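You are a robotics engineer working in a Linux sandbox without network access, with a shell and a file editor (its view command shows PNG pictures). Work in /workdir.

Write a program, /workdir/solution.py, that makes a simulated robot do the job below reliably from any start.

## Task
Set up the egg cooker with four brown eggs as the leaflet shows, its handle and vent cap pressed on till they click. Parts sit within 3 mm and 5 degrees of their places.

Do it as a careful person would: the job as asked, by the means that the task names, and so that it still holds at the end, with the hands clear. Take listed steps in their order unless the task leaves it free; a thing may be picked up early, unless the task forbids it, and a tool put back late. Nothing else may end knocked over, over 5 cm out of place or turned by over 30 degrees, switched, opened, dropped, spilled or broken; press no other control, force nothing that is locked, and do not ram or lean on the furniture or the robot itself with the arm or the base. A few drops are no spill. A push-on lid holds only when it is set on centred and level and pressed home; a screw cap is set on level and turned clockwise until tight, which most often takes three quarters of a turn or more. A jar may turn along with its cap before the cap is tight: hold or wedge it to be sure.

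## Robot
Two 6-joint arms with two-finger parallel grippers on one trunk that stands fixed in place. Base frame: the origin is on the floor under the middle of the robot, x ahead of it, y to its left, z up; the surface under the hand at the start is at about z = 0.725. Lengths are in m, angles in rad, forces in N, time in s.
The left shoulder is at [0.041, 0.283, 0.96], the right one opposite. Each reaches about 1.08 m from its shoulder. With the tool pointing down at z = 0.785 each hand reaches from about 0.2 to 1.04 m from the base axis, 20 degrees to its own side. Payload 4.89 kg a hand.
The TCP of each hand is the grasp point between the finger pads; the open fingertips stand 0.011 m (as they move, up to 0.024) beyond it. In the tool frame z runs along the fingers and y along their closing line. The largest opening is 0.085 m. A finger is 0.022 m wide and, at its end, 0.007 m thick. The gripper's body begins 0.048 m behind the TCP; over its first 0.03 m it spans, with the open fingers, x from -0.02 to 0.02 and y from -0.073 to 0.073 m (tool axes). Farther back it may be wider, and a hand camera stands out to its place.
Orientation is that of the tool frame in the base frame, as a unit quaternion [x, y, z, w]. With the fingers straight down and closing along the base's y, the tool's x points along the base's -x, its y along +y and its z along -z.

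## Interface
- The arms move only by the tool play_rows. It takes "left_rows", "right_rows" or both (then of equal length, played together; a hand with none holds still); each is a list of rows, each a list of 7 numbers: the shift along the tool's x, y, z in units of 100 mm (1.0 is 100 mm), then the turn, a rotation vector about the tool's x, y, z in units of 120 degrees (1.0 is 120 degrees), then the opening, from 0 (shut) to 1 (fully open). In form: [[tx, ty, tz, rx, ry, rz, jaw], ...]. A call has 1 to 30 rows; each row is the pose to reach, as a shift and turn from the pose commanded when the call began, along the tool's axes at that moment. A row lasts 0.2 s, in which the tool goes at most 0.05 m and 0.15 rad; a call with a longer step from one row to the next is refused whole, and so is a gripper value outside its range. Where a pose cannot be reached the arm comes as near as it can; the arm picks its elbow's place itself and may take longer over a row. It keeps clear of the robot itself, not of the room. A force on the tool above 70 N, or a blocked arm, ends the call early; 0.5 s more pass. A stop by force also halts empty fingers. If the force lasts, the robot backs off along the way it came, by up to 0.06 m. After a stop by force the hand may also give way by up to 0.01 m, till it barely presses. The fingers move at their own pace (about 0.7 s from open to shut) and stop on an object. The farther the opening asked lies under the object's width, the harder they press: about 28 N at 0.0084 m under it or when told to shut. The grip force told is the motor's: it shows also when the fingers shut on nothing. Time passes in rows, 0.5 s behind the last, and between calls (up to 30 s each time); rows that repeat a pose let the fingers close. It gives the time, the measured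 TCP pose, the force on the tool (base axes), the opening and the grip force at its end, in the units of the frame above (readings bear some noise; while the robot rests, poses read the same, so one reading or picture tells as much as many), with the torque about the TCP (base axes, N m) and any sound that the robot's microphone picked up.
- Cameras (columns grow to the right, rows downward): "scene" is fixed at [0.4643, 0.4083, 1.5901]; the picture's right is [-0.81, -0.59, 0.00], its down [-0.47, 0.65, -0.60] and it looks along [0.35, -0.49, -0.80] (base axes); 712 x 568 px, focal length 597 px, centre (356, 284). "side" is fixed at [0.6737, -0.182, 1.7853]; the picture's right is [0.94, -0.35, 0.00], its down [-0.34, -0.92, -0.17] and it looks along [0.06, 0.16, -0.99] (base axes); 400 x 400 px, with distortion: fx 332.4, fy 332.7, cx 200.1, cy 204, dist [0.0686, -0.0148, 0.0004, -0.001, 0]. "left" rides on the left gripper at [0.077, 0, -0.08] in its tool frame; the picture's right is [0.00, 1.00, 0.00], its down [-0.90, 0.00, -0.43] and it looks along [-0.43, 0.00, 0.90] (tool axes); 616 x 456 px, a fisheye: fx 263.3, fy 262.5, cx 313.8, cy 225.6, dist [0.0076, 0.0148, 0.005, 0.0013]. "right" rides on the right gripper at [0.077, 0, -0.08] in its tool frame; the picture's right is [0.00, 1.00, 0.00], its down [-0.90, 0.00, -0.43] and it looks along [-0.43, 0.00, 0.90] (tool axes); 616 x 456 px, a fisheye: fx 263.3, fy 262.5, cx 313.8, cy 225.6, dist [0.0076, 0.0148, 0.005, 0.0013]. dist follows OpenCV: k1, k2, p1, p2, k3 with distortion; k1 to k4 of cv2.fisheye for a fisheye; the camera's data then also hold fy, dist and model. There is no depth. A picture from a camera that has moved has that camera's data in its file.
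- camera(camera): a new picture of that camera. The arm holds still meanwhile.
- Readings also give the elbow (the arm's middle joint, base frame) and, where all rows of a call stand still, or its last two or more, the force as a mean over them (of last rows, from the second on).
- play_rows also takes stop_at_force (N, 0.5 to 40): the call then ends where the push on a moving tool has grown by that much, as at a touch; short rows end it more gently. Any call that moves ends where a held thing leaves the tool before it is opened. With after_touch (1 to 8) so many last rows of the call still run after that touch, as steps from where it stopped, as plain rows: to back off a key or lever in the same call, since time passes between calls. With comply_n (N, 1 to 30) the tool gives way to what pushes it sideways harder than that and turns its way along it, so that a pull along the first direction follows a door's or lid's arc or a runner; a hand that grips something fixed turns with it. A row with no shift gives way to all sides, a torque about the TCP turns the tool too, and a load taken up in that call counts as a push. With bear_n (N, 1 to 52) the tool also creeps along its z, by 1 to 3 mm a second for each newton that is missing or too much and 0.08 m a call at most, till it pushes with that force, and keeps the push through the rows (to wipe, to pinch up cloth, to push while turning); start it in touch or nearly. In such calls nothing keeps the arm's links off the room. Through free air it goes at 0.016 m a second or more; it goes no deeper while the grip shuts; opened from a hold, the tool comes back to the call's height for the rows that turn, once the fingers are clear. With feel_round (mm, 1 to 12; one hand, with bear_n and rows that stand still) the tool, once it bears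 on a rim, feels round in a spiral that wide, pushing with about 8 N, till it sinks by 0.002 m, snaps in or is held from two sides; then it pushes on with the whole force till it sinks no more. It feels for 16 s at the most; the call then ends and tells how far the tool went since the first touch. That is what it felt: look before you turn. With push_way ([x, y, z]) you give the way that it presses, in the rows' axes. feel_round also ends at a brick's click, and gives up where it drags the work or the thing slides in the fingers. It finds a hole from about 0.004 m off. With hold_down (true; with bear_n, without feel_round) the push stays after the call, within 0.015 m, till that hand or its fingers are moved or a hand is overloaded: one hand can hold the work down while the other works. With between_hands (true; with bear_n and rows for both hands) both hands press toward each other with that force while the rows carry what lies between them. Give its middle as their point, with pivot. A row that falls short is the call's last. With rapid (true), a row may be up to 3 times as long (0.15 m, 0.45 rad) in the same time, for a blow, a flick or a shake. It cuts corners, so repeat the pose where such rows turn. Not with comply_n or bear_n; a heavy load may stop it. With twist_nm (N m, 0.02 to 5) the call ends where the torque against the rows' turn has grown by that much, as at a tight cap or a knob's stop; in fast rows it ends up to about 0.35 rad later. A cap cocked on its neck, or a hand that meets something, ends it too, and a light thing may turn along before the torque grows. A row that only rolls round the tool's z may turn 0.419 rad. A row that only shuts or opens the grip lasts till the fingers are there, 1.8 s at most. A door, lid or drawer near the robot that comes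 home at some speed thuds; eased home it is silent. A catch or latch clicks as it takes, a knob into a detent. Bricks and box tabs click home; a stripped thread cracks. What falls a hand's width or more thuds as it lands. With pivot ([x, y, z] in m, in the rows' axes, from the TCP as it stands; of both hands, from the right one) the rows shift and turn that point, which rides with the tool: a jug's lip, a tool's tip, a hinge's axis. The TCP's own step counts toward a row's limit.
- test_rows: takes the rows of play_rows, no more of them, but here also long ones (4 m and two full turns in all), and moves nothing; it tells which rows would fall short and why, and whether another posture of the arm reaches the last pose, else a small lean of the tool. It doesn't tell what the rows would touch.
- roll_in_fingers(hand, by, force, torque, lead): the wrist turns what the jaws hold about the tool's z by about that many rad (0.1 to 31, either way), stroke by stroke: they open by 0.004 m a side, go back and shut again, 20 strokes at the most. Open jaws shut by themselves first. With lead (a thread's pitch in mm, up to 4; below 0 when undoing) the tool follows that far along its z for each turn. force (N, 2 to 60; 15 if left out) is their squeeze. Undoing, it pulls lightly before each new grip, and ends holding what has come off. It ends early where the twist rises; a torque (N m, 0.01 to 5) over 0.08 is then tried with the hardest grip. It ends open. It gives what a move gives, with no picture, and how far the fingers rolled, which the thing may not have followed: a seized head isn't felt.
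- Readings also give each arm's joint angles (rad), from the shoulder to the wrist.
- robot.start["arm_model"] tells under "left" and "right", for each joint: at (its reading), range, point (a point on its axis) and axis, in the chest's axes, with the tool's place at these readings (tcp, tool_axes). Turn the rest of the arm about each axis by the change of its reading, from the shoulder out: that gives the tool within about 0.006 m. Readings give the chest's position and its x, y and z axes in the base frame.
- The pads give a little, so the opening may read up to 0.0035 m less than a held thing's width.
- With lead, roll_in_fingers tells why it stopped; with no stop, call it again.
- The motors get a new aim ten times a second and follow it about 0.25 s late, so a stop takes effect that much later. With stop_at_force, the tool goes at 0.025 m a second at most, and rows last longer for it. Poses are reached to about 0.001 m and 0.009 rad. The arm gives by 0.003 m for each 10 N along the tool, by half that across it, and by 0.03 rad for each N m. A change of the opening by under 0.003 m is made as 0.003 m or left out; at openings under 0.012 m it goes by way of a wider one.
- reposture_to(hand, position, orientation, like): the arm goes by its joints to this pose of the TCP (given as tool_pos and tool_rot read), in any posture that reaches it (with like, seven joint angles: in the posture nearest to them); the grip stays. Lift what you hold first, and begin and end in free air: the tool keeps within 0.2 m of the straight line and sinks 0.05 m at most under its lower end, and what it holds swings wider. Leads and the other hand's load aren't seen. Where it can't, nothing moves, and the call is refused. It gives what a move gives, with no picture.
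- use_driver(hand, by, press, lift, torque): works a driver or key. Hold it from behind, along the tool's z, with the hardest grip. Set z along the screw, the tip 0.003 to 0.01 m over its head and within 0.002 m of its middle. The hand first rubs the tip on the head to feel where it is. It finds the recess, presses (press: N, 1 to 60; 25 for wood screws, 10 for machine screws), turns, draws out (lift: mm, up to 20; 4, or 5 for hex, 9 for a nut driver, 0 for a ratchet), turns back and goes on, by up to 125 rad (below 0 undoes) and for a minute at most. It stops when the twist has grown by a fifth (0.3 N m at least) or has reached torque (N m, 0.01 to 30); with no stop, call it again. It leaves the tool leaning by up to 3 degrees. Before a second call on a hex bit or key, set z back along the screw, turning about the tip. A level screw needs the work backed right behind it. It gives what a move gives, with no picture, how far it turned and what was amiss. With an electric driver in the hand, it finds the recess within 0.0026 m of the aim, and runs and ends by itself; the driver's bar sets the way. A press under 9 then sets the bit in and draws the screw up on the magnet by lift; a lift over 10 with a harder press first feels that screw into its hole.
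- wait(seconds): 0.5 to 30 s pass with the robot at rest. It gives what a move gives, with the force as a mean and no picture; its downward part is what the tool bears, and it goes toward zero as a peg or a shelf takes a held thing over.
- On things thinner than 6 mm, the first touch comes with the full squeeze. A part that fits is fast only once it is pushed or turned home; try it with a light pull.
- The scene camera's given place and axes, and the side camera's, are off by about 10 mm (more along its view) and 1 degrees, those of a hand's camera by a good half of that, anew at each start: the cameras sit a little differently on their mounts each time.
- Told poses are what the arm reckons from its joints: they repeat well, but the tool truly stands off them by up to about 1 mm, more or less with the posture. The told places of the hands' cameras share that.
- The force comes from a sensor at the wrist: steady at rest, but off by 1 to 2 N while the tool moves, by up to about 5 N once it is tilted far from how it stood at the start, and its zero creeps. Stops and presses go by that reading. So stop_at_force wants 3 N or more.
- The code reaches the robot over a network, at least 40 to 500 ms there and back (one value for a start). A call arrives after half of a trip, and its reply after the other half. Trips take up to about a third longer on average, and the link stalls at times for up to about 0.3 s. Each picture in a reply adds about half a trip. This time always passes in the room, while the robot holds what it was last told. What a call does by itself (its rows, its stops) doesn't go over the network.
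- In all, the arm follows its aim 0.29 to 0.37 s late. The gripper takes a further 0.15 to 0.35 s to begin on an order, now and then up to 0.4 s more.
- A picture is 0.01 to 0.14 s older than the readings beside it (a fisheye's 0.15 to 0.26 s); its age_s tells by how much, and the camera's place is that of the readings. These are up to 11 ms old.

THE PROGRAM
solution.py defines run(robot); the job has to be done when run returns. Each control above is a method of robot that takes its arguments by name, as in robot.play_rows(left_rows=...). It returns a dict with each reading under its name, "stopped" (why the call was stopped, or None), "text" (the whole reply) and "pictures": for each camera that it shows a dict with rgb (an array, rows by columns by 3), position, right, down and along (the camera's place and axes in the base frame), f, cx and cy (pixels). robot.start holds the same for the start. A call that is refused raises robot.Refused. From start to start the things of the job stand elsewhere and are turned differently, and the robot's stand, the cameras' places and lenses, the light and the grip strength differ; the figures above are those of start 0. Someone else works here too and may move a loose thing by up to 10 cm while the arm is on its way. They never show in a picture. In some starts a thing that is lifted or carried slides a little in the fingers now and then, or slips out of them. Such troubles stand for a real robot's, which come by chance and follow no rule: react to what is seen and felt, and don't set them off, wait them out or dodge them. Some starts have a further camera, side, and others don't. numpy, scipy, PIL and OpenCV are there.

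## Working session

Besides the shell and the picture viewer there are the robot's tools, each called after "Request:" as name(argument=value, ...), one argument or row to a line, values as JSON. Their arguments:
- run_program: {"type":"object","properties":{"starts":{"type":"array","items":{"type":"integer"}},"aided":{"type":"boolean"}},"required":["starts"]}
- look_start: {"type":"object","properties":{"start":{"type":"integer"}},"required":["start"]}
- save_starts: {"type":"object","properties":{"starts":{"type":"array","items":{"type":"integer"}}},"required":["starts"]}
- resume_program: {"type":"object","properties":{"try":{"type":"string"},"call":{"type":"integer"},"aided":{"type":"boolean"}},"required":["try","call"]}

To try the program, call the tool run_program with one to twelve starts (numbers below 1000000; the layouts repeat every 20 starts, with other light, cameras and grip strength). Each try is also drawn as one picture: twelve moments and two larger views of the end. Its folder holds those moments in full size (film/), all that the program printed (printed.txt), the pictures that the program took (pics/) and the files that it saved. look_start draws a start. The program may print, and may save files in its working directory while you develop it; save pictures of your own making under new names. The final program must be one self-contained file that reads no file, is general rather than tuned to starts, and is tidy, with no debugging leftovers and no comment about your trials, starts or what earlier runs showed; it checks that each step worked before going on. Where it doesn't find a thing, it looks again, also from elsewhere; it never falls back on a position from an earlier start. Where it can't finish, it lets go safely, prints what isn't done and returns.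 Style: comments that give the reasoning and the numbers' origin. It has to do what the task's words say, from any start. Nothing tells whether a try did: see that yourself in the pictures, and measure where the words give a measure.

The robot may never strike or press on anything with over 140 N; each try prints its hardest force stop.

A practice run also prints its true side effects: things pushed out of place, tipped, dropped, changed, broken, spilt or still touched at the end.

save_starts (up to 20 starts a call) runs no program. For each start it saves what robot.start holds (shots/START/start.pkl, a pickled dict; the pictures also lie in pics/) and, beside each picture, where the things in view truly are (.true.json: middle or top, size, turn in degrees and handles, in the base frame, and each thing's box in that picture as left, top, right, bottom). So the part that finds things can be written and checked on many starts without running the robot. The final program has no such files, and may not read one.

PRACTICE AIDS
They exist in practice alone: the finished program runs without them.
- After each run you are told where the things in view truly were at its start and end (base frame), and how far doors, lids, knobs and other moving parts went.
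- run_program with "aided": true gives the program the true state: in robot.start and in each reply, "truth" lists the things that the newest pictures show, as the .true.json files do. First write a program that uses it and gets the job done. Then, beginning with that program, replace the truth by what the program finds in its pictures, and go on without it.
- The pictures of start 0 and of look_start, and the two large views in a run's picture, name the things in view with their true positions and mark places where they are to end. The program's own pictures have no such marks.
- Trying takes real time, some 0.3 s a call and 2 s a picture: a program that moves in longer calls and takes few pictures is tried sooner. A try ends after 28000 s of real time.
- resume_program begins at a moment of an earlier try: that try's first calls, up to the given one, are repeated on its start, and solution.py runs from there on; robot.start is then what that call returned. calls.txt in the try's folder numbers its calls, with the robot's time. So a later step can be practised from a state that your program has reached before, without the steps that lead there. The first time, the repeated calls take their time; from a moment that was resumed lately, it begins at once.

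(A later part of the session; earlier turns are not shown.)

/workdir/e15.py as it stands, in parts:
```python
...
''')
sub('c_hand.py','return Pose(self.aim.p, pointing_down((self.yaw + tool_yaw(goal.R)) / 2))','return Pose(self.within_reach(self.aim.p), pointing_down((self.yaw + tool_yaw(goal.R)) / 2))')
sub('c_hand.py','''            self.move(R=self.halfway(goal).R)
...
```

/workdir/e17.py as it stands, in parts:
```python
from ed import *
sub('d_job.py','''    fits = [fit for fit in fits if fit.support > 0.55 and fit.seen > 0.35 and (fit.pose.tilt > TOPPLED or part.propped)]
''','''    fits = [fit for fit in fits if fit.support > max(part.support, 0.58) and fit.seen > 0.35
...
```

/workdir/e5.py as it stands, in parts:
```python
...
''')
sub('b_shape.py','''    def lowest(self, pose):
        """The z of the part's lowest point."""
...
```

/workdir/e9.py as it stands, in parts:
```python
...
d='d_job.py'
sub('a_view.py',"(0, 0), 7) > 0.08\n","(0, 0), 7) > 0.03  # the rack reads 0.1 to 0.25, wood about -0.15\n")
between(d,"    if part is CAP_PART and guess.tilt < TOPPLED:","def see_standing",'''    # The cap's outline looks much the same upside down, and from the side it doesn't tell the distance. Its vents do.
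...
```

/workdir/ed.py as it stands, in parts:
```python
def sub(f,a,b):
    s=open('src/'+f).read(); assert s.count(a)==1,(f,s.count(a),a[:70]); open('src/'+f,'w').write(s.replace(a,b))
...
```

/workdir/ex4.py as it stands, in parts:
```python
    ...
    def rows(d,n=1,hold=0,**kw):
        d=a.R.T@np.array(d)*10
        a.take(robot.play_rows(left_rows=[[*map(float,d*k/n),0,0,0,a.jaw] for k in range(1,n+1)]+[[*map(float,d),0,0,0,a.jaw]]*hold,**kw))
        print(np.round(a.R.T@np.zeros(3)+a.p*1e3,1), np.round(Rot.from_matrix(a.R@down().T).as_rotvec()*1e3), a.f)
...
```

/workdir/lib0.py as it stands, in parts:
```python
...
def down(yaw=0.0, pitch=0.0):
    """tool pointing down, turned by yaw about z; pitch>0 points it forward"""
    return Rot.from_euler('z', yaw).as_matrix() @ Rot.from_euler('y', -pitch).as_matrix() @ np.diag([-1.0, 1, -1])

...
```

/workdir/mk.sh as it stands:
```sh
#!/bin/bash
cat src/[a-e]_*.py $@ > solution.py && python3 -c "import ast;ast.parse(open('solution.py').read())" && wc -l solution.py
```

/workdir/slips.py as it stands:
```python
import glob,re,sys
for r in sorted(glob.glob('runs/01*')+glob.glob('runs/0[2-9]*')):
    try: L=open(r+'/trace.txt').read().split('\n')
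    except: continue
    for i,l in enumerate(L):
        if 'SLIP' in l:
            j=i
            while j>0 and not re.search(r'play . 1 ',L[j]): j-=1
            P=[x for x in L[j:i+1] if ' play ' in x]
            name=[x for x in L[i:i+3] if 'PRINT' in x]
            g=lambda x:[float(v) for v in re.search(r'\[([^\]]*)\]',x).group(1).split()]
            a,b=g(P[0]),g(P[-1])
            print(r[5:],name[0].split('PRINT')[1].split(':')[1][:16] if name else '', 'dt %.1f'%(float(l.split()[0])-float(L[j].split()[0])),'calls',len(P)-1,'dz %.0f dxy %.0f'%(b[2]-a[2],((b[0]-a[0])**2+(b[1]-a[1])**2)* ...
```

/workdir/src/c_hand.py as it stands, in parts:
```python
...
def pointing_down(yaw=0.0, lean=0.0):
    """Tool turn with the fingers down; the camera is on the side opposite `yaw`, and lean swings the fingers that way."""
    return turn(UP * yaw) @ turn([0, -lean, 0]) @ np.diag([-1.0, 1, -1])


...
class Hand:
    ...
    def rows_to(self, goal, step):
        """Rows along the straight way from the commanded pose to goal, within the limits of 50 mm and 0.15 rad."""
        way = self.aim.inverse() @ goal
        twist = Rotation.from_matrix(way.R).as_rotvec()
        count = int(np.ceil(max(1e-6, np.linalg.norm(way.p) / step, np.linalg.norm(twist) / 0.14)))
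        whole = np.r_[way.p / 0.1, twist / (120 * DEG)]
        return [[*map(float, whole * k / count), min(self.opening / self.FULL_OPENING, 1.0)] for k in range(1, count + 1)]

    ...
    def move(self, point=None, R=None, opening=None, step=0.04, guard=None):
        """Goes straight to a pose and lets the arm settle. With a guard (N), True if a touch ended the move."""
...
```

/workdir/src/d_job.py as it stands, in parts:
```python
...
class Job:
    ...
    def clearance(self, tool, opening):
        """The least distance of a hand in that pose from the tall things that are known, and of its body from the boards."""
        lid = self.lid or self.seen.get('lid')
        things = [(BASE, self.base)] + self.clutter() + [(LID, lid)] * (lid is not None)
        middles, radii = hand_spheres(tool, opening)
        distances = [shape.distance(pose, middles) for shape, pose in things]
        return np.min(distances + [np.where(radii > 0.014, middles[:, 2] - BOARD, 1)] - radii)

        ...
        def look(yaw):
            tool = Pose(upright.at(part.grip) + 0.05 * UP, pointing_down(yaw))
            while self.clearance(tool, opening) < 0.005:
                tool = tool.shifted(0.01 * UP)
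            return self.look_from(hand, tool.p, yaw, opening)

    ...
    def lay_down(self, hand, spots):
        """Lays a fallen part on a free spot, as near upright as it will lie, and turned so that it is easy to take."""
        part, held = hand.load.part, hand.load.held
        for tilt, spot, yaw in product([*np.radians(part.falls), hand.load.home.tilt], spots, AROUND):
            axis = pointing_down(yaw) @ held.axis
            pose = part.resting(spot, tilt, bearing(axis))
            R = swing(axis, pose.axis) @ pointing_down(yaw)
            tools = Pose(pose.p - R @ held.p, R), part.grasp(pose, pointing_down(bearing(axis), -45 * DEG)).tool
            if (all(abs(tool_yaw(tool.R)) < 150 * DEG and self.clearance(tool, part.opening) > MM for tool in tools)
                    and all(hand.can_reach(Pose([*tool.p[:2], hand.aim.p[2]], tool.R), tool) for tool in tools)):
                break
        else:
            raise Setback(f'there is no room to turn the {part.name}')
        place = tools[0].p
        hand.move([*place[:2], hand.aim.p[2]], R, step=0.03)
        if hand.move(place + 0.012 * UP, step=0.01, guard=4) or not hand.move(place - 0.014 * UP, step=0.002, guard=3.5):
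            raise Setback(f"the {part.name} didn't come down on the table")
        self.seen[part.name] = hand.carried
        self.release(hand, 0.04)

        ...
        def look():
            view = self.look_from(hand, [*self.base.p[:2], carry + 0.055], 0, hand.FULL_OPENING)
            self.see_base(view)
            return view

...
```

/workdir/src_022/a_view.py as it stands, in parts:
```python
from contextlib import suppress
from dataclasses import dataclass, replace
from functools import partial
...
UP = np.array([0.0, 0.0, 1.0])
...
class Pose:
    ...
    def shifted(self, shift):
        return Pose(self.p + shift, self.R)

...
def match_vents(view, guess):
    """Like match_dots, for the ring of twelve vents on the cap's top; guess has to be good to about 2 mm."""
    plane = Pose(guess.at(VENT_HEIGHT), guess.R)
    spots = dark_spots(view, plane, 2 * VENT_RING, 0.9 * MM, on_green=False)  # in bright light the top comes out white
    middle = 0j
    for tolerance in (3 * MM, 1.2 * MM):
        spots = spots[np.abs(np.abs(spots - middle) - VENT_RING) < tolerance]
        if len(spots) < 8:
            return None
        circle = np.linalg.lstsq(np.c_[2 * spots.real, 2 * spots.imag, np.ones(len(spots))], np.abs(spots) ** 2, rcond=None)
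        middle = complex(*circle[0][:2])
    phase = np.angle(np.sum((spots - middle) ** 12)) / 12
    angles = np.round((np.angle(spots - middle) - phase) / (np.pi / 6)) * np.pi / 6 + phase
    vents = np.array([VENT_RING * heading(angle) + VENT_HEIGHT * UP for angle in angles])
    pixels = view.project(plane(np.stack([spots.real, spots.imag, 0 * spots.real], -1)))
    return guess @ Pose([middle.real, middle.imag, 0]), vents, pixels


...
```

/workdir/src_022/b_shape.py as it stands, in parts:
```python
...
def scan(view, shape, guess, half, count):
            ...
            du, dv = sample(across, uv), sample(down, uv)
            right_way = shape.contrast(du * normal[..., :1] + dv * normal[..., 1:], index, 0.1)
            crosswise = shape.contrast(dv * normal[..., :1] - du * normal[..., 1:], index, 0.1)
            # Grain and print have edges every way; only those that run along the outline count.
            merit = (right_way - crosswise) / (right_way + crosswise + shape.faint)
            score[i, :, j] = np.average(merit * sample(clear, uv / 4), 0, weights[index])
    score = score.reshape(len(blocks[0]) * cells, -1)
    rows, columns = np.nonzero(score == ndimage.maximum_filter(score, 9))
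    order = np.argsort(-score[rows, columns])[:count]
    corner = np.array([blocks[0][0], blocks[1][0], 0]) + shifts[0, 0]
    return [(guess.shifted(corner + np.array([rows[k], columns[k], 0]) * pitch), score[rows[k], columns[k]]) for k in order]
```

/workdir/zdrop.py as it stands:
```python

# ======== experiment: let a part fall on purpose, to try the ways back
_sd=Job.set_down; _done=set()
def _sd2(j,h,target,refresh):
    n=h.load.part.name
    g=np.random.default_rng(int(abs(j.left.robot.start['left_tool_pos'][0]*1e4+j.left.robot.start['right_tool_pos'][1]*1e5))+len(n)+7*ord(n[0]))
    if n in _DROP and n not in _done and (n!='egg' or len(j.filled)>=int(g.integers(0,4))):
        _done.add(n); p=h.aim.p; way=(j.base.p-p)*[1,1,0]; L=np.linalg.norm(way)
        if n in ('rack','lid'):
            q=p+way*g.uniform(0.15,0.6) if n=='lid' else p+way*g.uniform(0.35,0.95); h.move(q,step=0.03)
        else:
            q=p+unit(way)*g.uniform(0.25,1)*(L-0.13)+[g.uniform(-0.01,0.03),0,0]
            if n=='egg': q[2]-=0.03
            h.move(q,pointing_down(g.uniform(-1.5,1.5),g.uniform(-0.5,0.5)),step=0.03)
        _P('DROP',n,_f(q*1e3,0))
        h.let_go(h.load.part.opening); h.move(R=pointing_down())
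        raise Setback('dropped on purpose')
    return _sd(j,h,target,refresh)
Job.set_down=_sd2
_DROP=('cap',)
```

View /workdir/runs/025_start14/film.png

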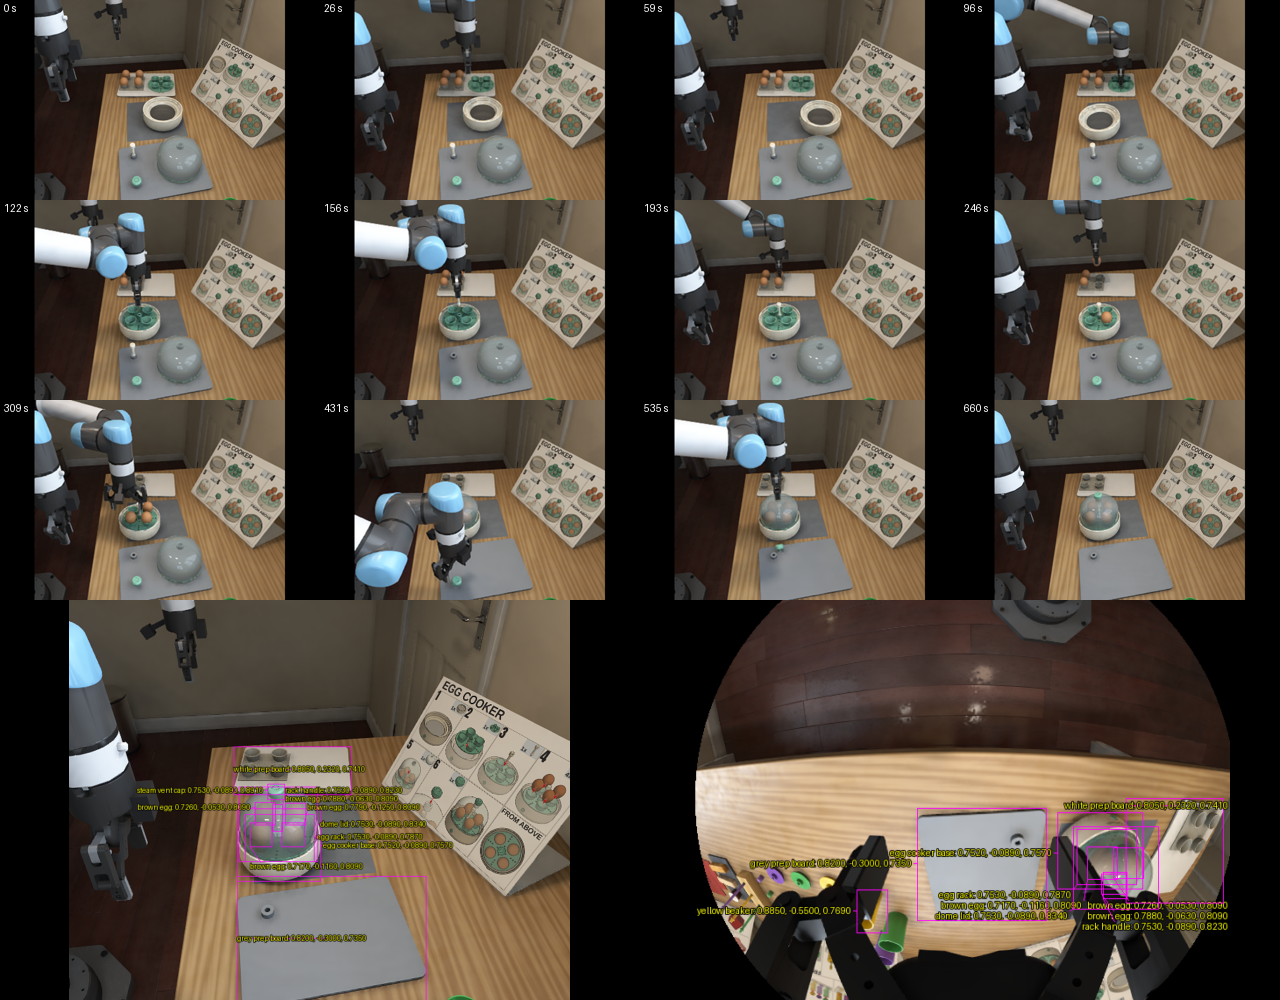

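```bash
cd /workdir; cat > e18.py <<'EOF'
from ed import *
sub('a_view.py','''from contextlib import suppress
''','''"""Sets up the egg cooker in the leaflet's order: rack, handle, four eggs, lid, vent cap.

The fits leave 1 to 1.5 mm of play, so all is found with the hands' cameras, from close by. Each camera is first
calibrated on the rack's pattern of steam holes. The other parts are round: they are found by fitting a model's
outline to the edges in the pictures, and that also tells how they lie in the fingers.

The left hand takes the rack and the eggs, the right hand the handle, the lid and the cap. A part is lowered till
it touches, and the height of the touch tells whether it went in; handle and cap are then pressed till they click.
Things may be moved or slip at any time, so each step checks its result and, if need be, starts over with a new look.
"""
from contextlib import suppress
''')
sub('a_view.py','''        circle = np.linalg.lstsq(np.c_[2 * spots.real, 2 * spots.imag, np.ones(len(spots))], np.abs(spots) ** 2, rcond=None)
        middle = complex(*circle[0][:2])
''','''        terms = np.c_[2 * spots.real, 2 * spots.imag, np.ones(len(spots))]  # of a circle's equation
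        middle = complex(*np.linalg.lstsq(terms, np.abs(spots) ** 2, rcond=None)[0][:2])
''')
sub('b_shape.py','''    order = np.argsort(-score[rows, columns])[:count]
''','''    peaks = sorted(zip(rows, columns), key=lambda peak: -score[peak])[:count]
''')
sub('b_shape.py','''    return [(guess.shifted(corner + np.array([rows[k], columns[k], 0]) * pitch), score[rows[k], columns[k]]) for k in order]''','''    return [(guess.shifted(corner + np.array([*peak, 0]) * pitch), score[peak]) for peak in peaks]''')
sub('c_hand.py','''    """Tool turn with the fingers down; the camera is on the side opposite `yaw`, and lean swings the fingers that way."""''','''    """Tool turn with the fingers down. Lean swings them towards the azimuth `yaw`; the camera is on the other side."""''')
sub('c_hand.py','''        return [[*map(float, whole * k / count), min(self.opening / self.FULL_OPENING, 1.0)] for k in range(1, count + 1)]''','''        jaw = min(self.opening / self.FULL_OPENING, 1.0)
        return [[*map(float, whole * k / count), jaw] for k in range(1, count + 1)]''')
sub('d_job.py','''        """The least distance of a hand in that pose from the tall things that are known, and of its body from the boards."""''','''        """The least distance of a hand in that pose from the known tall things, and of its body from the boards."""''')
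sub('d_job.py','''        if hand.move(place + 0.012 * UP, step=0.01, guard=4) or not hand.move(place - 0.014 * UP, step=0.002, guard=3.5):
''','''        too_soon = hand.move(place + 0.012 * UP, step=0.01, guard=4)
        if too_soon or not hand.move(place - 0.014 * UP, step=0.002, guard=3.5):  # the table is 8 mm under the boards
''')
EOF
python3 e18.py; awk 'length>120{print FILENAME":"FNR": "$0}' src/*.py; sed -n 1,250p src/d_job.py
```

```text
# ---------------------------------------------------------------- the parts

TABLE = 0.725  # from the task's text
BOARD = TABLE + 8 * MM  # the prep boards' top
RACK_SEAT, LID_SEAT = 50 * MM, 56 * MM  # the base's two ledges, over its foot
HANDLE_SEAT, EGG_SEAT = 14 * MM, 5.4 * MM  # the feet of handle and egg, over the rack's foot
CAP_SEAT = 98 * MM  # the cap's foot, over the lid's foot
CUP_RING = 44.5 * MM  # the cups lie on this circle, midway between the rows of dots
EGG_PIVOT = 21 * MM  # an egg rocks in its conical cup about this point of its axis
PATCH = (0.19, 0.22)  # half the size of the patch of table that is searched in one picture
TOPPLED = 30 * DEG  # a part that leans more than this has fallen over

# Priors for the fits: deviations of three shifts and three turns.
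STANDING = np.array([3 * MM, 3 * MM, 0.3 * MM, 1e-4, 1e-4, 1e-4])
ANY_HEIGHT = np.array([3 * MM, 3 * MM, 5 * MM, 1e-4, 1e-4, 1e-4])
LEANING = np.array([3 * MM, 3 * MM, 3 * MM, 6 * DEG, 6 * DEG, 1e-4])
LYING = np.array([4 * MM, 4 * MM, 8 * MM, 12 * DEG, 12 * DEG, 12 * DEG])
IN_CUP = np.array([0.5 * MM, 0.5 * MM, 0.8 * MM, 8 * DEG, 8 * DEG, 1e-4])
IN_FINGERS = np.array([3 * MM, 0.6 * MM, 3 * MM, 1 * DEG, 5 * DEG, 1e-4])  # in tool axes: the pads fix y and the roll
ANY_YAW = np.array([0, 0, 0, 0, 0, 10 * DEG])
AROUND = np.array([0, 60, -60, 120, -120]) * DEG  # directions to choose from, the handiest first
APPROACH = 0.036  # this far short of a grasp the fingertips are still clear of the part
LEANING_ROOM = 0.04  # a leaning hand's camera hangs up to this much lower than its load
SLIDES = ((0, 0), (0, -1), (0, 1), (1, 0), (-1, 0), (0, -2), (0, 2))  # where to try a lost fit again, in 5 mm (x, z)

# Where a part is tried in turn if it meets the rim: the fits have 1 to 1.5 mm of play, so the tries lie 1.4 mm apart.
PROBES = [[np.zeros(3)], [np.zeros(3)] + [1.4 * MM * heading(k * 60 * DEG) for k in (0, 3, 1, 4, 2, 5)],
          [2.7 * MM * heading(k * 30 * DEG) for k in (0, 6, 3, 9, 1, 7, 4, 10, 2, 8, 5, 11)], [np.zeros(3)]]


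@dataclass
class Grasp:
    tool: Pose
    middle: float  # the height over the part's foot that comes between the pads
    width: float
    opening: float


@dataclass(eq=False)
class Part:
    """How a part is recognised and handled."""
    shape: Shape
    rests: float  # z of its foot where it is laid out
    grip: float  # the TCP's height over the foot, with the fingertips 2 to 3 mm clear of what is below
    middle: float  # the height over its foot at which the pads hold it
    width: float
    opening: float
    entry: float  # at this height over its seat it is still clear of the rim that takes it
    caught: float  # a touch higher than this over its seat is on that rim
    score: float  # least value of scan; clutter mostly stays below it
    support: float = 0.0  # least support of an outline fit, likewise
    shift_error: float = 0.0  # a fit of the part in the fingers can be off by this much
    lean_error: float = 2 * DEG
    squeeze: float = 0.085  # the fingers are told to shut this much under its width
    falls: tuple = ()  # the tilts, in degrees, at which it comes to rest when it has fallen over
    propped: tuple = ()  # tilts at which it may lean in a holder or on the base's rim

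    @property
    def name(self):
        return self.shape.name

    def resting(self, point, tilt, towards=0.0):
        """Its pose on a board with its middle over point, when its top leans by tilt towards an azimuth."""
        R = turn(tilt * heading(towards + np.pi / 2))
        pose = Pose([*point[:2], 0] - self.middle * R[:, 2], R)
        return pose.shifted(((BOARD if tilt else self.rests) + self.shape.extent(pose, -UP).max()) * UP)

    def fallen(self, point, tilt, ways):
        """Its poses when it has fallen over there to one of its tilts, in so many directions."""
        return [self.resting(point, tilt * DEG, 2 * np.pi * k / ways) for k in range(1 if tilt == 180 else ways)]

    def grasp(self, pose, R):
        """How it is taken with the tool turned by R."""
        if pose.tilt < TOPPLED:
            return Grasp(Pose(pose.at(self.grip - 0.012) - 0.012 * R[:, 2], R), self.middle, self.width, self.opening)
        shape, middle, width, closing = self.shape, self.middle, self.width, R[:, 1]
        between = np.abs(shape.levels - middle) < 0.011
        if abs(pose.axis @ closing) > 0.4:  # by its ends
            middle, between = shape.height / 2, slice(None)
            width = shape.extent(pose, closing).max() + shape.extent(pose, -closing).max()
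        # The pads' last 22 mm square goes round the middle, but its lower corner stays 2 mm over the underside.
        underside = -shape.extent(pose, -UP)[between].max()
        pads = pose.at(middle)
        pads[2] = max(pads[2], underside + 0.011 * (abs(R[2, 0]) + abs(R[2, 2])) + 0.002)
        return Grasp(Pose(pads - (finger_reach(width) - 0.011) * R[:, 2], R), middle, width, width + 0.014)


RACK_PART = Part(RACK, BOARD, grip=0.031, middle=0.012, width=0.018, opening=0.026, entry=0.018, caught=0.003,
                 score=0.35, propped=(12, 25))
HANDLE_PART = Part(HANDLE, BOARD + 0.002, grip=0.074, middle=0.06, width=0.019, opening=0.04, entry=0.015,
                   caught=0.006, score=0.36, support=0.55, shift_error=0.0015, falls=(87,))
# An egg is squeezed by 4 mm only: about half the gripper's force.
EGG_PART = Part(EGG, BOARD + 0.0053, grip=0.044, middle=0.035, width=0.0415, opening=0.056, entry=0.014, caught=0.003,
                score=0.4, support=0.62, shift_error=0.0016, lean_error=7 * DEG, squeeze=0.0045, falls=(84,),
                propped=(20, 50, 130, 160))
LID_PART = Part(LID, BOARD, grip=0.116, middle=0.094, width=0.0248, opening=0.05, entry=0.013, caught=0.0045,
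                score=0.3, support=0.58, shift_error=0.0018, propped=(11, 23))
CAP_PART = Part(CAP, BOARD, grip=0.0335, middle=0.015, width=0.032, opening=0.05, entry=0.014, caught=0.004,
                score=0.4, support=0.4, falls=(44, 90, 180))


def see(part, views, guess, spread, axes=np.eye(3), others=()):
    """A part's pose near guess, or None if the pictures don't show it there."""
    if part is RACK_PART:
        return fit_dots(views[-1], match_dots(views[-1], guess, 0.015, 5), spread + ANY_YAW)
    fit = fit_outline(views, part.shape, guess, spread, part.middle, others, axes)
    if part is LID_PART:  # the wall's two faces are easily mistaken for each other, so nearby places are tried too
        nudges = 0.7 * np.r_[(axes * spread[:3]).T, -(axes * spread[:3]).T]
        fit = max([fit] + [fit_outline(views, LID, fit.pose.shifted(nudge), spread, part.middle, others, axes, (1.5, 1))
                           for nudge in nudges], key=lambda trial: trial.support)
    if fit.support < part.support or fit.seen < 0.35:
        return None
    # The cap's outline looks much the same upside down, and from the side it doesn't tell the distance. Its vents do.
    if part is CAP_PART and guess.tilt < TOPPLED:
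        return fit_dots(views[-1], match_vents(views[-1], fit.pose), spread + ANY_YAW)
    return fit.pose


def see_standing(part, views, guess):
    """The fit of a part that stands, perhaps leaning a little, within 15 mm of guess; or None."""
    for rough, _ in scan(views[-1], part.shape, guess, (0.015, 0.015), 2):
        pose = see(part, views[-1:], rough, ANY_HEIGHT)
        pose = pose and see(part, views, pose, LEANING)
        if pose and pose.tilt < part.lean_error:
            pose = see(part, views, Pose(pose.at(part.middle) - part.middle * UP), ANY_HEIGHT)
        if pose:
            return replace(fit_outline(views, part.shape, pose, STANDING, windows=(1,)), pose=pose)
    return None


def cap_misfit(view, pose):
    """How much a picture speaks against the cap lying that way round, in pixels of its silhouette.

    Its edges fit nearly as well with the ends swapped. From the side its green stem tells, from the ends its vents.
    """
    facing = unit(view.camera.p - pose.at(CAP_PART.middle)) @ pose.axis
    if facing > 0.5 and match_vents(view, pose):
        return -5000
    mask = np.zeros(view.log.shape[:2], np.uint8)
    for piece in CAP.pieces:
        cv2.fillConvexPoly(mask, cv2.convexHull(np.rint(view.project(pose(piece.surface))).astype(np.int32)), 1)
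    if not mask.any():
        return 0
    near = cv2.dilate(mask, np.ones((41, 41))) > 0  # 20 px round it: the stem's length
    inside, green = mask[near] > 0, greenness(view.log[near])
    is_green = green > (np.median(green[inside]) + np.median(green[~inside])) / 2
    # Vents show up to about 40 degrees off the axis; missing ones weigh as much as the stem's silhouette.
    return np.count_nonzero(is_green != inside) + 250 * (facing > 0.75)


def see_fallen(part, views, point, others):
    """The best fit of a part that has fallen within 45 mm of point, or None."""
    refine = partial(fit_outline, views, part.shape, spread=LYING, pivot_height=part.middle, others=others,
                     windows=(6, 4, 2, 1.2, 1))
    fits = []
    for tilt in part.falls + part.propped:
        hits = [scan(views[1], part.shape, guess, (0.045, 0.045), 1)[0] for guess in part.fallen(point, tilt, 24)]
        best = np.argsort([-score for _, score in hits])[:3]
        for k in np.union1d(best, (best + 12) % len(hits)):  # the two ends look much alike, so both ways are tried
            fits.append(refine(fit_outline(views[1:2], part.shape, hits[k][0], LYING / 2, part.middle,
                                           windows=(5, 3)).pose))
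    fits = [fit for fit in fits if fit.support > max(part.support, 0.58) and fit.seen > 0.35
            and (fit.pose.tilt > TOPPLED or part.propped)]
    best = max(fits, key=lambda fit: fit.closeness, default=None)
    if best and part is CAP_PART:
        swapped = refine(best.pose @ Pose(33 * MM * UP, np.diag([1, -1, -1])))  # turned over about its head's middle
        best = min(best, swapped, key=lambda fit: sum(cap_misfit(view, fit.pose) for view in views))
        if all(cap_misfit(view, best.pose) > 600 for view in views):  # 1 px all round it makes about 200
            return None
    return best


def clear_spots(view, middle):
    """Spots 30 mm apart round middle, those first whose surroundings show the fewest edges."""
    x, y = np.meshgrid(np.arange(-90, 91) * 2 * MM, np.arange(-105, 106) * 2 * MM)
    grid = np.stack([x, y, 0 * x], -1) + [*middle[:2], BOARD]
    flat = cv2.GaussianBlur(sample(view.log, view.project(grid)), (0, 0), 1)
    edges = np.hypot(*np.gradient(flat, axis=(0, 1))).max(-1) - 0.05  # wood grain stays under 0.05
    edges = ndimage.gaussian_filter(np.where(view.sees(grid), np.maximum(edges, 0), 0.1), 15)
    inner = np.s_[30:-30:15, 30:-30:15]
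    return grid[inner].reshape(-1, 3)[np.argsort(edges[inner].ravel())[:30]]


def button_azimuth(view, base):
    """Where round the base's wall its green button is, or None. The wall is unrolled from the picture."""
    azimuths = bearing(view.camera.p - base.p) + np.arange(-60, 60.1, 0.5) * DEG
    wall = np.array([[base.p + 84 * MM * heading(a) + h * UP for a in azimuths] for h in np.arange(10, 31) * MM])
    green = greenness(sample(view.log, view.project(wall)))
    green = np.clip(green - np.median(green) - 0.08, 0, None) * view.sees(wall)
    column = green.sum(0)
    # The button is 16 mm wide: 11 degrees, or 22 columns.
    middle = int(np.argmax(ndimage.uniform_filter1d(column, 22)))
    near = slice(max(middle - 16, 0), middle + 17)
    if np.count_nonzero(green[:, near]) < 80 or not view.sees(wall[10, near]).all():
        return None
    return float(np.average(azimuths[near], weights=np.count_nonzero(green[:, near], 0)))


# ---------------------------------------------------------------- the job

class Job:
    def __init__(self, robot):
        self.left, self.right = Hand(robot, 'left'), Hand(robot, 'right')
        self.seen = {}  # where each part was last seen in this run
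        self.base = self.rack = self.lid = None  # the cooker as last seen
        self.button = None  # (azimuth, where the base stood when it was read)
        self.handle_in = False
        self.filled, self.doubted = set(), set()  # the cups with an egg in, and those of them that need another look
        self.misses = 0  # failed tries at taking a fallen part
        self.top = BOARD + LID.height  # of the tallest thing in the working area

    # ------------------------------------------------------------ getting about

    def go(self, hand, point, R, opening=None):
        """Takes an empty hand to a pose: up, across at a height clear of everything, and down under guard."""
        level = self.top + 0.036  # fingertips reach 24 mm beyond the TCP
        point = np.array(point, float)
        if apart(point, hand.aim.p) > 0.02:
            hand.rise(level)
            if hand.aim.axis[2] > -0.9:  # a leaning hand's camera may hang lower than its fingers
                hand.move(hand.within_reach(hand.aim.p), pointing_down(hand.yaw))
            if point[2] < level:
                hand.move([*point[:2], level], R, opening)
        if point[2] >= level:
            hand.move(point, R, opening)
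        elif hand.move(point, R, opening, step=0.01, guard=5):
            hand.move(hand.aim.p + 0.03 * UP)
            raise Setback('the hand touched something on its way down')

    def clearance(self, tool, opening):
        """The least distance of a hand in that pose from the known tall things, and of its body from the boards."""
        lid = self.lid or self.seen.get('lid')
        things = [(BASE, self.base)] + self.clutter() + [(LID, lid)] * (lid is not None)
        middles, radii = hand_spheres(tool, opening)
        distances = [shape.distance(pose, middles) for shape, pose in things]
        return np.min(distances + [np.where(radii > 0.014, middles[:, 2] - BOARD, 1)] - radii)

    def look_from(self, hand, point, yaw=0.0, opening=None):
        self.go(hand, hand.within_reach(point), pointing_down(yaw), opening)
        return hand.look()

    def park(self, hand):
        """Back over the table's near edge, on the hand's own side, where the other arm has room."""
        point = hand.shoulder * [1, 0.8, 0] + [0.5, 0, TABLE + 0.25]
        if apart(point, hand.aim.p) > 0.02 or hand.aim.p[2] < point[2] - 0.02:
            self.go(hand, point, pointing_down())

    def take_turn(self, hand):
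```

```bash
cd /workdir; sed -i "s/^_DROP=.*/_DROP=('cap',)/" zdrop.py; ./mk.sh zdev.py zdrop.py
```

```text
1673 solution.py
```

Request:
run_program(
  starts=[11,16,18,19,22,23],
  aided=true,
)

```text
start 11: the program ran to its end; ended at 703 s after 341 calls; force stops 0; side effects: none; picture: runs/026_start11/film.png
truly, at the start (base frame, m): egg cooker base middle [0.788, -0.055, 0.757], turned -99.0 degrees; egg rack middle [0.884, 0.181, 0.745], turned -87.0 degrees; brown egg middle [0.689, 0.217, 0.767], turned -87.0 degrees; brown egg middle [0.763, 0.221, 0.767], turned -87.0 degrees; brown egg middle [0.693, 0.142, 0.767], turned -87.0 degrees; brown egg middle [0.768, 0.146, 0.767], turned -87.0 degrees; dome lid middle [0.836, -0.323, 0.786], turned -102.0 degrees; rack handle middle [0.696, -0.232, 0.769], turned -102.0 degrees; steam vent cap middle [0.674, -0.34, 0.745], turned -102.0 degrees; grey prep board middle [0.777, -0.311, 0.735], turned -102.0 degrees; yellow beaker middle [0.885, -0.55, 0.769], turned -90.0 degrees; white prep board middle [0.808, 0.186, 0.741], turned -87.0 degrees; green beaker middle [0.98, -0.505, 0.769], turned -90.0 degrees
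truly, at the end (base frame, m): egg cooker base middle [0.773, -0.055, 0.757], turned -99.0 degrees; egg rack middle [0.773, -0.055, 0.787], turned -99.0 degrees; brown egg middle [0.799, -0.091, 0.809], turned -140.0 degrees; brown egg middle [0.809, -0.028, 0.809], turned -49.0 degrees; brown egg middle [0.737, -0.081, 0.809], turned -50.0 degrees; brown egg middle [0.746, -0.019, 0.809], turned -140.0 degrees; dome lid middle [0.773, -0.054, 0.834], turned -102.0 degrees; rack handle middle [0.773, -0.055, 0.823], turned -102.0 degrees; steam vent cap middle [0.773, -0.054, 0.891], turned -79.0 degrees; grey prep board middle [0.777, -0.311, 0.735], turned -102.0 degrees; white prep board middle [0.808, 0.186, 0.741], turned -87.0 degrees; yellow beaker middle [0.885, -0.55, 0.769], turned -90.0 degrees
vent cap onto the lid: dropped on purpose
The cap has fallen over.
The egg cooker is set up.

start 16: the program ran to its end; ended at 554 s after 298 calls; force stops 0; side effects: none; picture: runs/026_start16/film.png
truly, at the start (base frame, m): egg cooker base middle [0.799, -0.017, 0.757], turned -93.0 degrees; egg rack middle [0.85, 0.206, 0.745], turned -99.0 degrees; brown egg middle [0.667, 0.283, 0.767], turned -99.0 degrees; brown egg middle [0.742, 0.271, 0.767], turned -99.0 degrees; brown egg middle [0.656, 0.208, 0.767], turned -99.0 degrees; brown egg middle [0.73, 0.197, 0.767], turned -99.0 degrees; dome lid middle [0.868, -0.279, 0.786], turned -82.0 degrees; rack handle middle [0.706, -0.24, 0.769], turned -82.0 degrees; steam vent cap middle [0.721, -0.349, 0.745], turned -82.0 degrees; white prep board middle [0.778, 0.227, 0.741], turned -99.0 degrees
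truly, at the end (base frame, m): egg cooker base middle [0.799, -0.017, 0.757], turned -93.0 degrees; egg rack middle [0.8, -0.017, 0.787], turned -93.0 degrees; brown egg middle [0.833, 0.013, 0.809], turned -58.0 degrees; brown egg middle [0.829, -0.05, 0.809], turned -148.0 degrees; brown egg middle [0.766, -0.047, 0.809], turned -57.0 degrees; brown egg middle [0.77, 0.016, 0.809], turned -147.0 degrees; dome lid middle [0.799, -0.017, 0.834], turned -82.0 degrees; rack handle middle [0.8, -0.017, 0.823], turned -82.0 degrees; steam vent cap middle [0.799, -0.017, 0.891], turned 54.0 degrees; white prep board middle [0.778, 0.227, 0.741], turned -99.0 degrees; grey prep board middle [0.808, -0.287, 0.735], turned -82.0 degrees; yellow beaker middle [0.885, -0.55, 0.769], turned -90.0 degrees
vent cap onto the lid: dropped on purpose
The cap has fallen over.
The egg cooker is set up.

start 18: the program ran to its end; ended at 595 s after 345 calls; force stops 0; side effects: none; picture: runs/026_start18/film.png
truly, at the start (base frame, m): egg cooker base middle [0.839, -0.091, 0.757], turned -82.0 degrees; egg rack middle [0.854, 0.205, 0.745], turned -80.0 degrees; brown egg middle [0.656, 0.22, 0.767], turned -80.0 degrees; brown egg middle [0.73, 0.233, 0.767], turned -80.0 degrees; brown egg middle [0.669, 0.146, 0.767], turned -80.0 degrees; brown egg middle [0.743, 0.159, 0.767], turned -80.0 degrees; dome lid middle [0.826, -0.35, 0.786], turned -82.0 degrees; rack handle middle [0.664, -0.312, 0.769], turned -82.0 degrees; steam vent cap middle [0.679, -0.421, 0.745], turned -82.0 degrees; grey prep board middle [0.766, -0.358, 0.735], turned -82.0 degrees; white prep board middle [0.778, 0.203, 0.741], turned -80.0 degrees; yellow beaker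 middle [0.885, -0.55, 0.769], turned -90.0 degrees; green beaker middle [0.98, -0.505, 0.769], turned -90.0 degrees
truly, at the end (base frame, m): egg cooker base middle [0.748, -0.09, 0.757], turned -81.0 degrees; egg rack middle [0.749, -0.09, 0.787], turned -81.0 degrees; brown egg middle [0.723, -0.126, 0.809], turned -26.0 degrees; brown egg middle [0.713, -0.063, 0.809], turned -115.0 degrees; brown egg middle [0.775, -0.054, 0.809], turned -26.0 degrees; brown egg middle [0.785, -0.116, 0.809], turned -116.0 degrees; dome lid middle [0.748, -0.09, 0.834], turned -81.0 degrees; rack handle middle [0.749, -0.09, 0.823], turned -79.0 degrees; steam vent cap middle [0.748, -0.09, 0.891], turned -60.0 degrees; grey prep board middle [0.766, -0.358, 0.735], turned -82.0 degrees; white prep board middle [0.778, 0.203, 0.741], turned -80.0 degrees; yellow beaker middle [0.885, -0.55, 0.769], turned -90.0 degrees
vent cap onto the lid: dropped on purpose
The cap has fallen over.
The cap has fallen over.
The egg cooker is set up.

start 19: the program ran to its end; ended at 786 s after 323 calls; force stops 0; side effects: cooker vent on the floor; picture: runs/026_start19/film.png
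truly, at the start (base frame, m): egg cooker base middle [0.819, -0.056, 0.757], turned -77.0 degrees; egg rack middle [0.864, 0.231, 0.745], turned -84.0 degrees; brown egg middle [0.668, 0.259, 0.767], turned -84.0 degrees; brown egg middle [0.743, 0.267, 0.767], turned -84.0 degrees; brown egg middle [0.676, 0.185, 0.767], turned -84.0 degrees; brown egg middle [0.75, 0.192, 0.767], turned -84.0 degrees; dome lid middle [0.83, -0.314, 0.786], turned -87.0 degrees; rack handle middle [0.672, -0.262, 0.769], turned -87.0 degrees; steam vent cap middle [0.678, -0.372, 0.745], turned -87.0 degrees; white prep board middle [0.789, 0.234, 0.741], turned -84.0 degrees; grey prep board middle [0.77, -0.317, 0.735], turned -87.0 degrees
truly, at the end (base frame, m): egg cooker base middle [0.773, -0.061, 0.757], turned -81.0 degrees; egg rack middle [0.773, -0.06, 0.787], turned -81.0 degrees; brown egg middle [0.799, -0.024, 0.809], turned -30.0 degrees; brown egg middle [0.809, -0.086, 0.809], turned -117.0 degrees; brown egg middle [0.737, -0.034, 0.809], turned -120.0 degrees; brown egg middle [0.747, -0.097, 0.809], turned -30.0 degrees; dome lid middle [0.773, -0.061, 0.834], turned -87.0 degrees; rack handle middle [0.773, -0.06, 0.823], turned -86.0 degrees; steam vent cap middle [-0.743, -1.089, 0.016], turned -90.0 degrees; grey prep board middle [0.77, -0.317, 0.735], turned -87.0 degrees; white prep board middle [0.789, 0.234, 0.741], turned -84.0 degrees; yellow beaker middle [0.885, -0.55, 0.769], turned -90.0 degrees
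vent cap onto the lid: dropped on purpose
The cap has fallen over.
vent cap onto the lid: the cap slipped out of the fingers
Stopped: the cap can't be found. Not done: vent cap onto the lid

start 22: the program ran to its end; ended at 811 s after 379 calls; force stops 0; side effects: none; picture: runs/026_start22/film.png
truly, at the start (base frame, m): egg cooker base middle [0.851, -0.068, 0.757], turned -111.0 degrees; egg rack middle [0.825, 0.172, 0.745], turned -88.0 degrees; brown egg middle [0.631, 0.212, 0.767], turned -88.0 degrees; brown egg middle [0.706, 0.215, 0.767], turned -88.0 degrees; brown egg middle [0.633, 0.137, 0.767], turned -88.0 degrees; brown egg middle [0.708, 0.14, 0.767], turned -88.0 degrees; dome lid middle [0.823, -0.309, 0.786], turned -91.0 degrees; rack handle middle [0.669, -0.246, 0.769], turned -91.0 degrees; steam vent cap middle [0.667, -0.356, 0.745], turned -91.0 degrees; white prep board middle [0.749, 0.179, 0.741], turned -88.0 degrees; grey prep board middle [0.763, -0.308, 0.735], turned -91.0 degrees
truly, at the end (base frame, m): egg cooker base middle [0.764, -0.072, 0.757], turned -114.0 degrees; egg rack middle [0.764, -0.072, 0.787], turned -114.0 degrees; brown egg middle [0.806, -0.056, 0.809], turned -67.0 degrees; brown egg middle [0.78, -0.113, 0.809], turned -157.0 degrees; brown egg middle [0.723, -0.088, 0.809], turned -67.0 degrees; brown egg middle [0.749, -0.03, 0.809], turned -157.0 degrees; dome lid middle [0.765, -0.072, 0.834], turned -91.0 degrees; rack handle middle [0.764, -0.072, 0.823], turned -91.0 degrees; steam vent cap middle [0.765, -0.072, 0.891], turned -102.0 degrees; grey prep board middle [0.763, -0.308, 0.735], turned -91.0 degrees; white prep board middle [0.749, 0.179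, 0.741], turned -88.0 degrees; yellow beaker middle [0.885, -0.55, 0.769], turned -90.0 degrees
The cap has fallen over.
vent cap onto the lid: dropped on purpose
The cap has fallen over.
The cap has fallen over.
The egg cooker is set up.

start 23: the program ran to its end; ended at 664 s after 347 calls; force stops 0; side effects: none; picture: runs/026_start23/film.png
truly, at the start (base frame, m): egg cooker base middle [0.821, -0.061, 0.757], turned -79.0 degrees; egg rack middle [0.893, 0.183, 0.745], turned -91.0 degrees; brown egg middle [0.702, 0.235, 0.767], turned -91.0 degrees; brown egg middle [0.777, 0.233, 0.767], turned -91.0 degrees; brown egg middle [0.7, 0.16, 0.767], turned -91.0 degrees; brown egg middle [0.775, 0.158, 0.767], turned -91.0 degrees; dome lid middle [0.889, -0.308, 0.786], turned -89.0 degrees; rack handle middle [0.734, -0.25, 0.769], turned -89.0 degrees; steam vent cap middle [0.735, -0.36, 0.745], turned -89.0 degrees; white prep board middle [0.818, 0.195, 0.741], turned -91.0 degrees; grey prep board middle [0.829, -0.309, 0.735], turned -89.0 degrees; yellow beaker middle [0.885, -0.55, 0.769], turned -90.0 degrees
truly, at the end (base frame, m): egg cooker base middle [0.768, -0.063, 0.757], turned -81.0 degrees; egg rack middle [0.769, -0.062, 0.787], turned -81.0 degrees; brown egg middle [0.743, -0.098, 0.809], turned -37.0 degrees; brown egg middle [0.806, -0.088, 0.809], turned -127.0 degrees; brown egg middle [0.795, -0.026, 0.809], turned -40.0 degrees; brown egg middle [0.733, -0.036, 0.809], turned -127.0 degrees; dome lid middle [0.769, -0.063, 0.834], turned -82.0 degrees; rack handle middle [0.769, -0.062, 0.823], turned -90.0 degrees; steam vent cap middle [0.769, -0.063, 0.891], turned -149.0 degrees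; grey prep board middle [0.829, -0.309, 0.735], turned -89.0 degrees; white prep board middle [0.818, 0.195, 0.741], turned -91.0 degrees; yellow beaker middle [0.885, -0.55, 0.769], turned -90.0 degrees
rack into the base: the rack slipped out of the fingers
rack into the base: the rack is no longer where it was seen
vent cap onto the lid: dropped on purpose
The cap has fallen over.
The egg cooker is set up.
```

```bash
cd /workdir; sed -n '/DROP cap/,/slipped/p' runs/026_start19/trace.txt | sed -n '/FALLEN/,$p' | sed -E 's/ +/ /g' | cut -c1-150 | tail -22; grep -B7 -A3 'no longer' runs/026_start23/trace.txt | sed -E 's/ +/ /g' | cut -c1-150; python3 slips.py | tail -32
```

```text
 508.6 look #94 call 277 right [773.5 -61.2 885.0] yaw -0
 508.6 fit base [94] sup 0.74 seen 1.00 [772.9 -61.4 725.0] lean[0.0 -0.0] yaw -0.0 | err[-0.1 -0.4 -0.0] ttilt 0 tyaw 9
 510.4 play r 2 [773.6 -61.3 922.3] e [0.7 0.1 -0.3] F [-0.5 -0.2 -0.1] gap 85.1 
 510.4 look #95 call 279 right [773.6 -61.3 922.3] yaw -0
 510.4 dots 95 None None 
 513.4 play r 8 [790.1 -294.1 994.3] e [-0.0 -0.2 -0.7] F [-0.6 -0.5 0.5] gap 85.1 
 513.4 look #96 call 281 right [790.1 -294.1 994.3] yaw -0
 513.4 scan lid 96 [784 -69]0.25
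 513.4 SPOT 96 [830 -324 800 -324 770 -324]
 513.4 CLOSE_IN cap yaw 143 lean 45 clear 31
 520.6 play r 10 [790.1 -294.1 994.2] e [-0.0 -0.1 -0.6] F [-0.8 -0.1 0.0] gap 85.1 
 523.9 play r 12 [609.8 -258.4 922.5] e [0.3 -0.7 -0.1] F [1.9 1.1 -1.7] gap 46.5 
 530.4 play r 15 [609.6 -257.7 786.2] e [0.1 0.0 -0.0] F [2.0 1.5 -1.6] gap 46.5 {'stop_at_force': 5} 
 530.4 look #97 call 286 right [609.6 -257.7 786.2] yaw 143
 530.4 fit cap [97] sup 0.86 seen 0.82 [644.5 -283.7 737.6] tilt 43.9 to 143.1 | err[-1.2 0.3 1.3] ttilt 44 tyaw 0
 533.7 play r 9 [629.6 -272.0 760.1] e [0.4 0.3 -0.6] F [1.8 1.0 -1.4] gap 46.5 {'stop_at_force': 4} 
 533.7 look #98 call 288 right [629.6 -272.0 760.1] yaw 143
 533.7 fit cap [98] sup 0.69 seen 0.82 [644.5 -283.6 737.5] tilt 43.9 to 142.9 | err[-1.1 0.4 1.2] ttilt 44 tyaw 0
 536.3 play r 1 [629.6 -271.8 760.1] e [0.2 0.4 -0.4] F [1.5 1.4 -1.3] gap 32.0 
 536.3 GRIPPED cap lean -1
 538.4 play r 18 [629.0 -271.9 836.9] e [-0.4 0.1 -124.3] F [1.6 1.5 -1.7] gap 0.0 SLIP ['heard: thud']
 538.4 PRINT vent cap onto the lid: the cap slipped out of the fingers
 97.8 look #18 call 53 left [768.6 -63.6 885.7] yaw 0
 97.8 fit base [18] sup 0.99 seen 1.00 [768.6 -63.2 724.8] lean[0.0 0.0] yaw -0.0 | err[0.6 -0.2 -0.2] ttilt 0 tyaw 9
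 97.8 CLOSE_IN rack yaw -1 lean 0 clear 41
 101.2 play l 8 [892.6 181.8 874.1] e [-0.1 0.3 -0.5] F [0.1 -0.4 0.7] gap 25.8 
 105.4 play l 9 [892.6 181.4 799.9] e [-0.1 -0.1 -0.2] F [0.0 -0.2 1.1] gap 25.8 {'stop_at_force': 5} 
 105.4 look #19 call 57 left [892.6 181.4 799.9] yaw -1
 105.4 dots 19 None None 
 105.4 PRINT rack into the base: the rack is no longer where it was seen
 107.5 play l 1 [892.6 181.4 800.0] e [-0.0 -0.1 -0.1] F [-0.1 -0.3 0.9] gap 36.0 
 109.7 play l 6 [892.8 181.6 874.2] e [0.2 0.2 -0.4] F [0.2 -0.2 0.1] gap 36.0 
 109.7 STEP put_rack (2,) call 59
012_start4  the egg slipped dt 2.1 calls 1 dz 20 dxy 0
012_start4  the egg slipped dt 3.9 calls 2 dz 102 dxy 1
012_start6  the lid slipped dt 4.5 calls 2 dz 126 dxy 0
012_start6  the lid slipped dt 1.8 calls 1 dz 20 dxy 0
012_start6  the cap slipped dt 7.3 calls 3 dz 166 dxy 128
014_start28  the egg slipped dt 4.3 calls 2 dz 119 dxy 0
014_start28  the egg slipped dt 3.8 calls 2 dz 77 dxy 4
014_start28  the egg slipped dt 2.5 calls 1 dz 20 dxy 3
014_start28  the lid slipped dt 1.6 calls 1 dz 20 dxy 0
014_start29  the lid slipped dt 4.2 calls 2 dz 99 dxy 0
014_start31  the cap slipped dt 7.9 calls 3 dz 165 dxy 173
016_start40  the cap slipped dt 5.3 calls 2 dz 165 dxy 1
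016_start41  the cap slipped dt 7.3 calls 3 dz 166 dxy 107
018_start1  the handle slip dt 2.6 calls 1 dz 104 dxy 0
019_start51  the egg slipped dt 3.7 calls 2 dz 75 dxy 0
019_start51  the egg slipped dt 3.8 calls 2 dz 82 dxy 0
019_start54  the handle slip dt 2.0 calls 1 dz 20 dxy 0
019_start54  the cap slipped dt 4.1 calls 2 dz 104 dxy 0
020_start56  the egg slipped dt 2.3 calls 1 dz 20 dxy 1
020_start58  the egg slipped dt 3.4 calls 2 dz 75 dxy 0
020_start61  the cap slipped dt 3.3 calls 1 dz 152 dxy 1
020_start64  the rack slippe dt 5.9 calls 3 dz 74 dxy 130
020_start64  the lid slipped dt 3.9 calls 2 dz 91 dxy 0
020_start64  the lid slipped dt 2.2 calls 1 dz 20 dxy 0
020_start65  the cap slipped dt 4.6 calls 2 dz 135 dxy 1
020_start65  the cap slipped dt 6.9 calls 3 dz 166 dxy 90
021_start6  the lid slipped dt 3.5 calls 2 dz 75 dxy 0
022_start4  the rack slippe dt 5.3 calls 3 dz 75 dxy 125
023_start5  the handle slip dt 3.7 calls 1 dz 152 dxy 2
025_start15  the cap slipped dt 2.9 calls 1 dz 132 dxy 1
026_start19  the cap slipped dt 2.1 calls 1 dz 77 dxy 1
026_start23  the rack slippe dt 4.0 calls 2 dz 72 dxy 0
```

```bash
cd /workdir; ./mk.sh zdev.py; rm -rf src_026; cp -r src src_026; cat eggerr.py
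```

```text
1653 solution.py
import glob,re,sys,numpy as np
E=[]
for r in sorted(glob.glob('runs/'+sys.argv[1]+'*')):
    x=[(float(m.group(1)),int(m.group(2))) for m in re.finditer(r'EGG \d tilt ([\d.]+) \|.*ttilt (\d+)',open(r+'/trace.txt').read())]
    print(r[5:],x)
```

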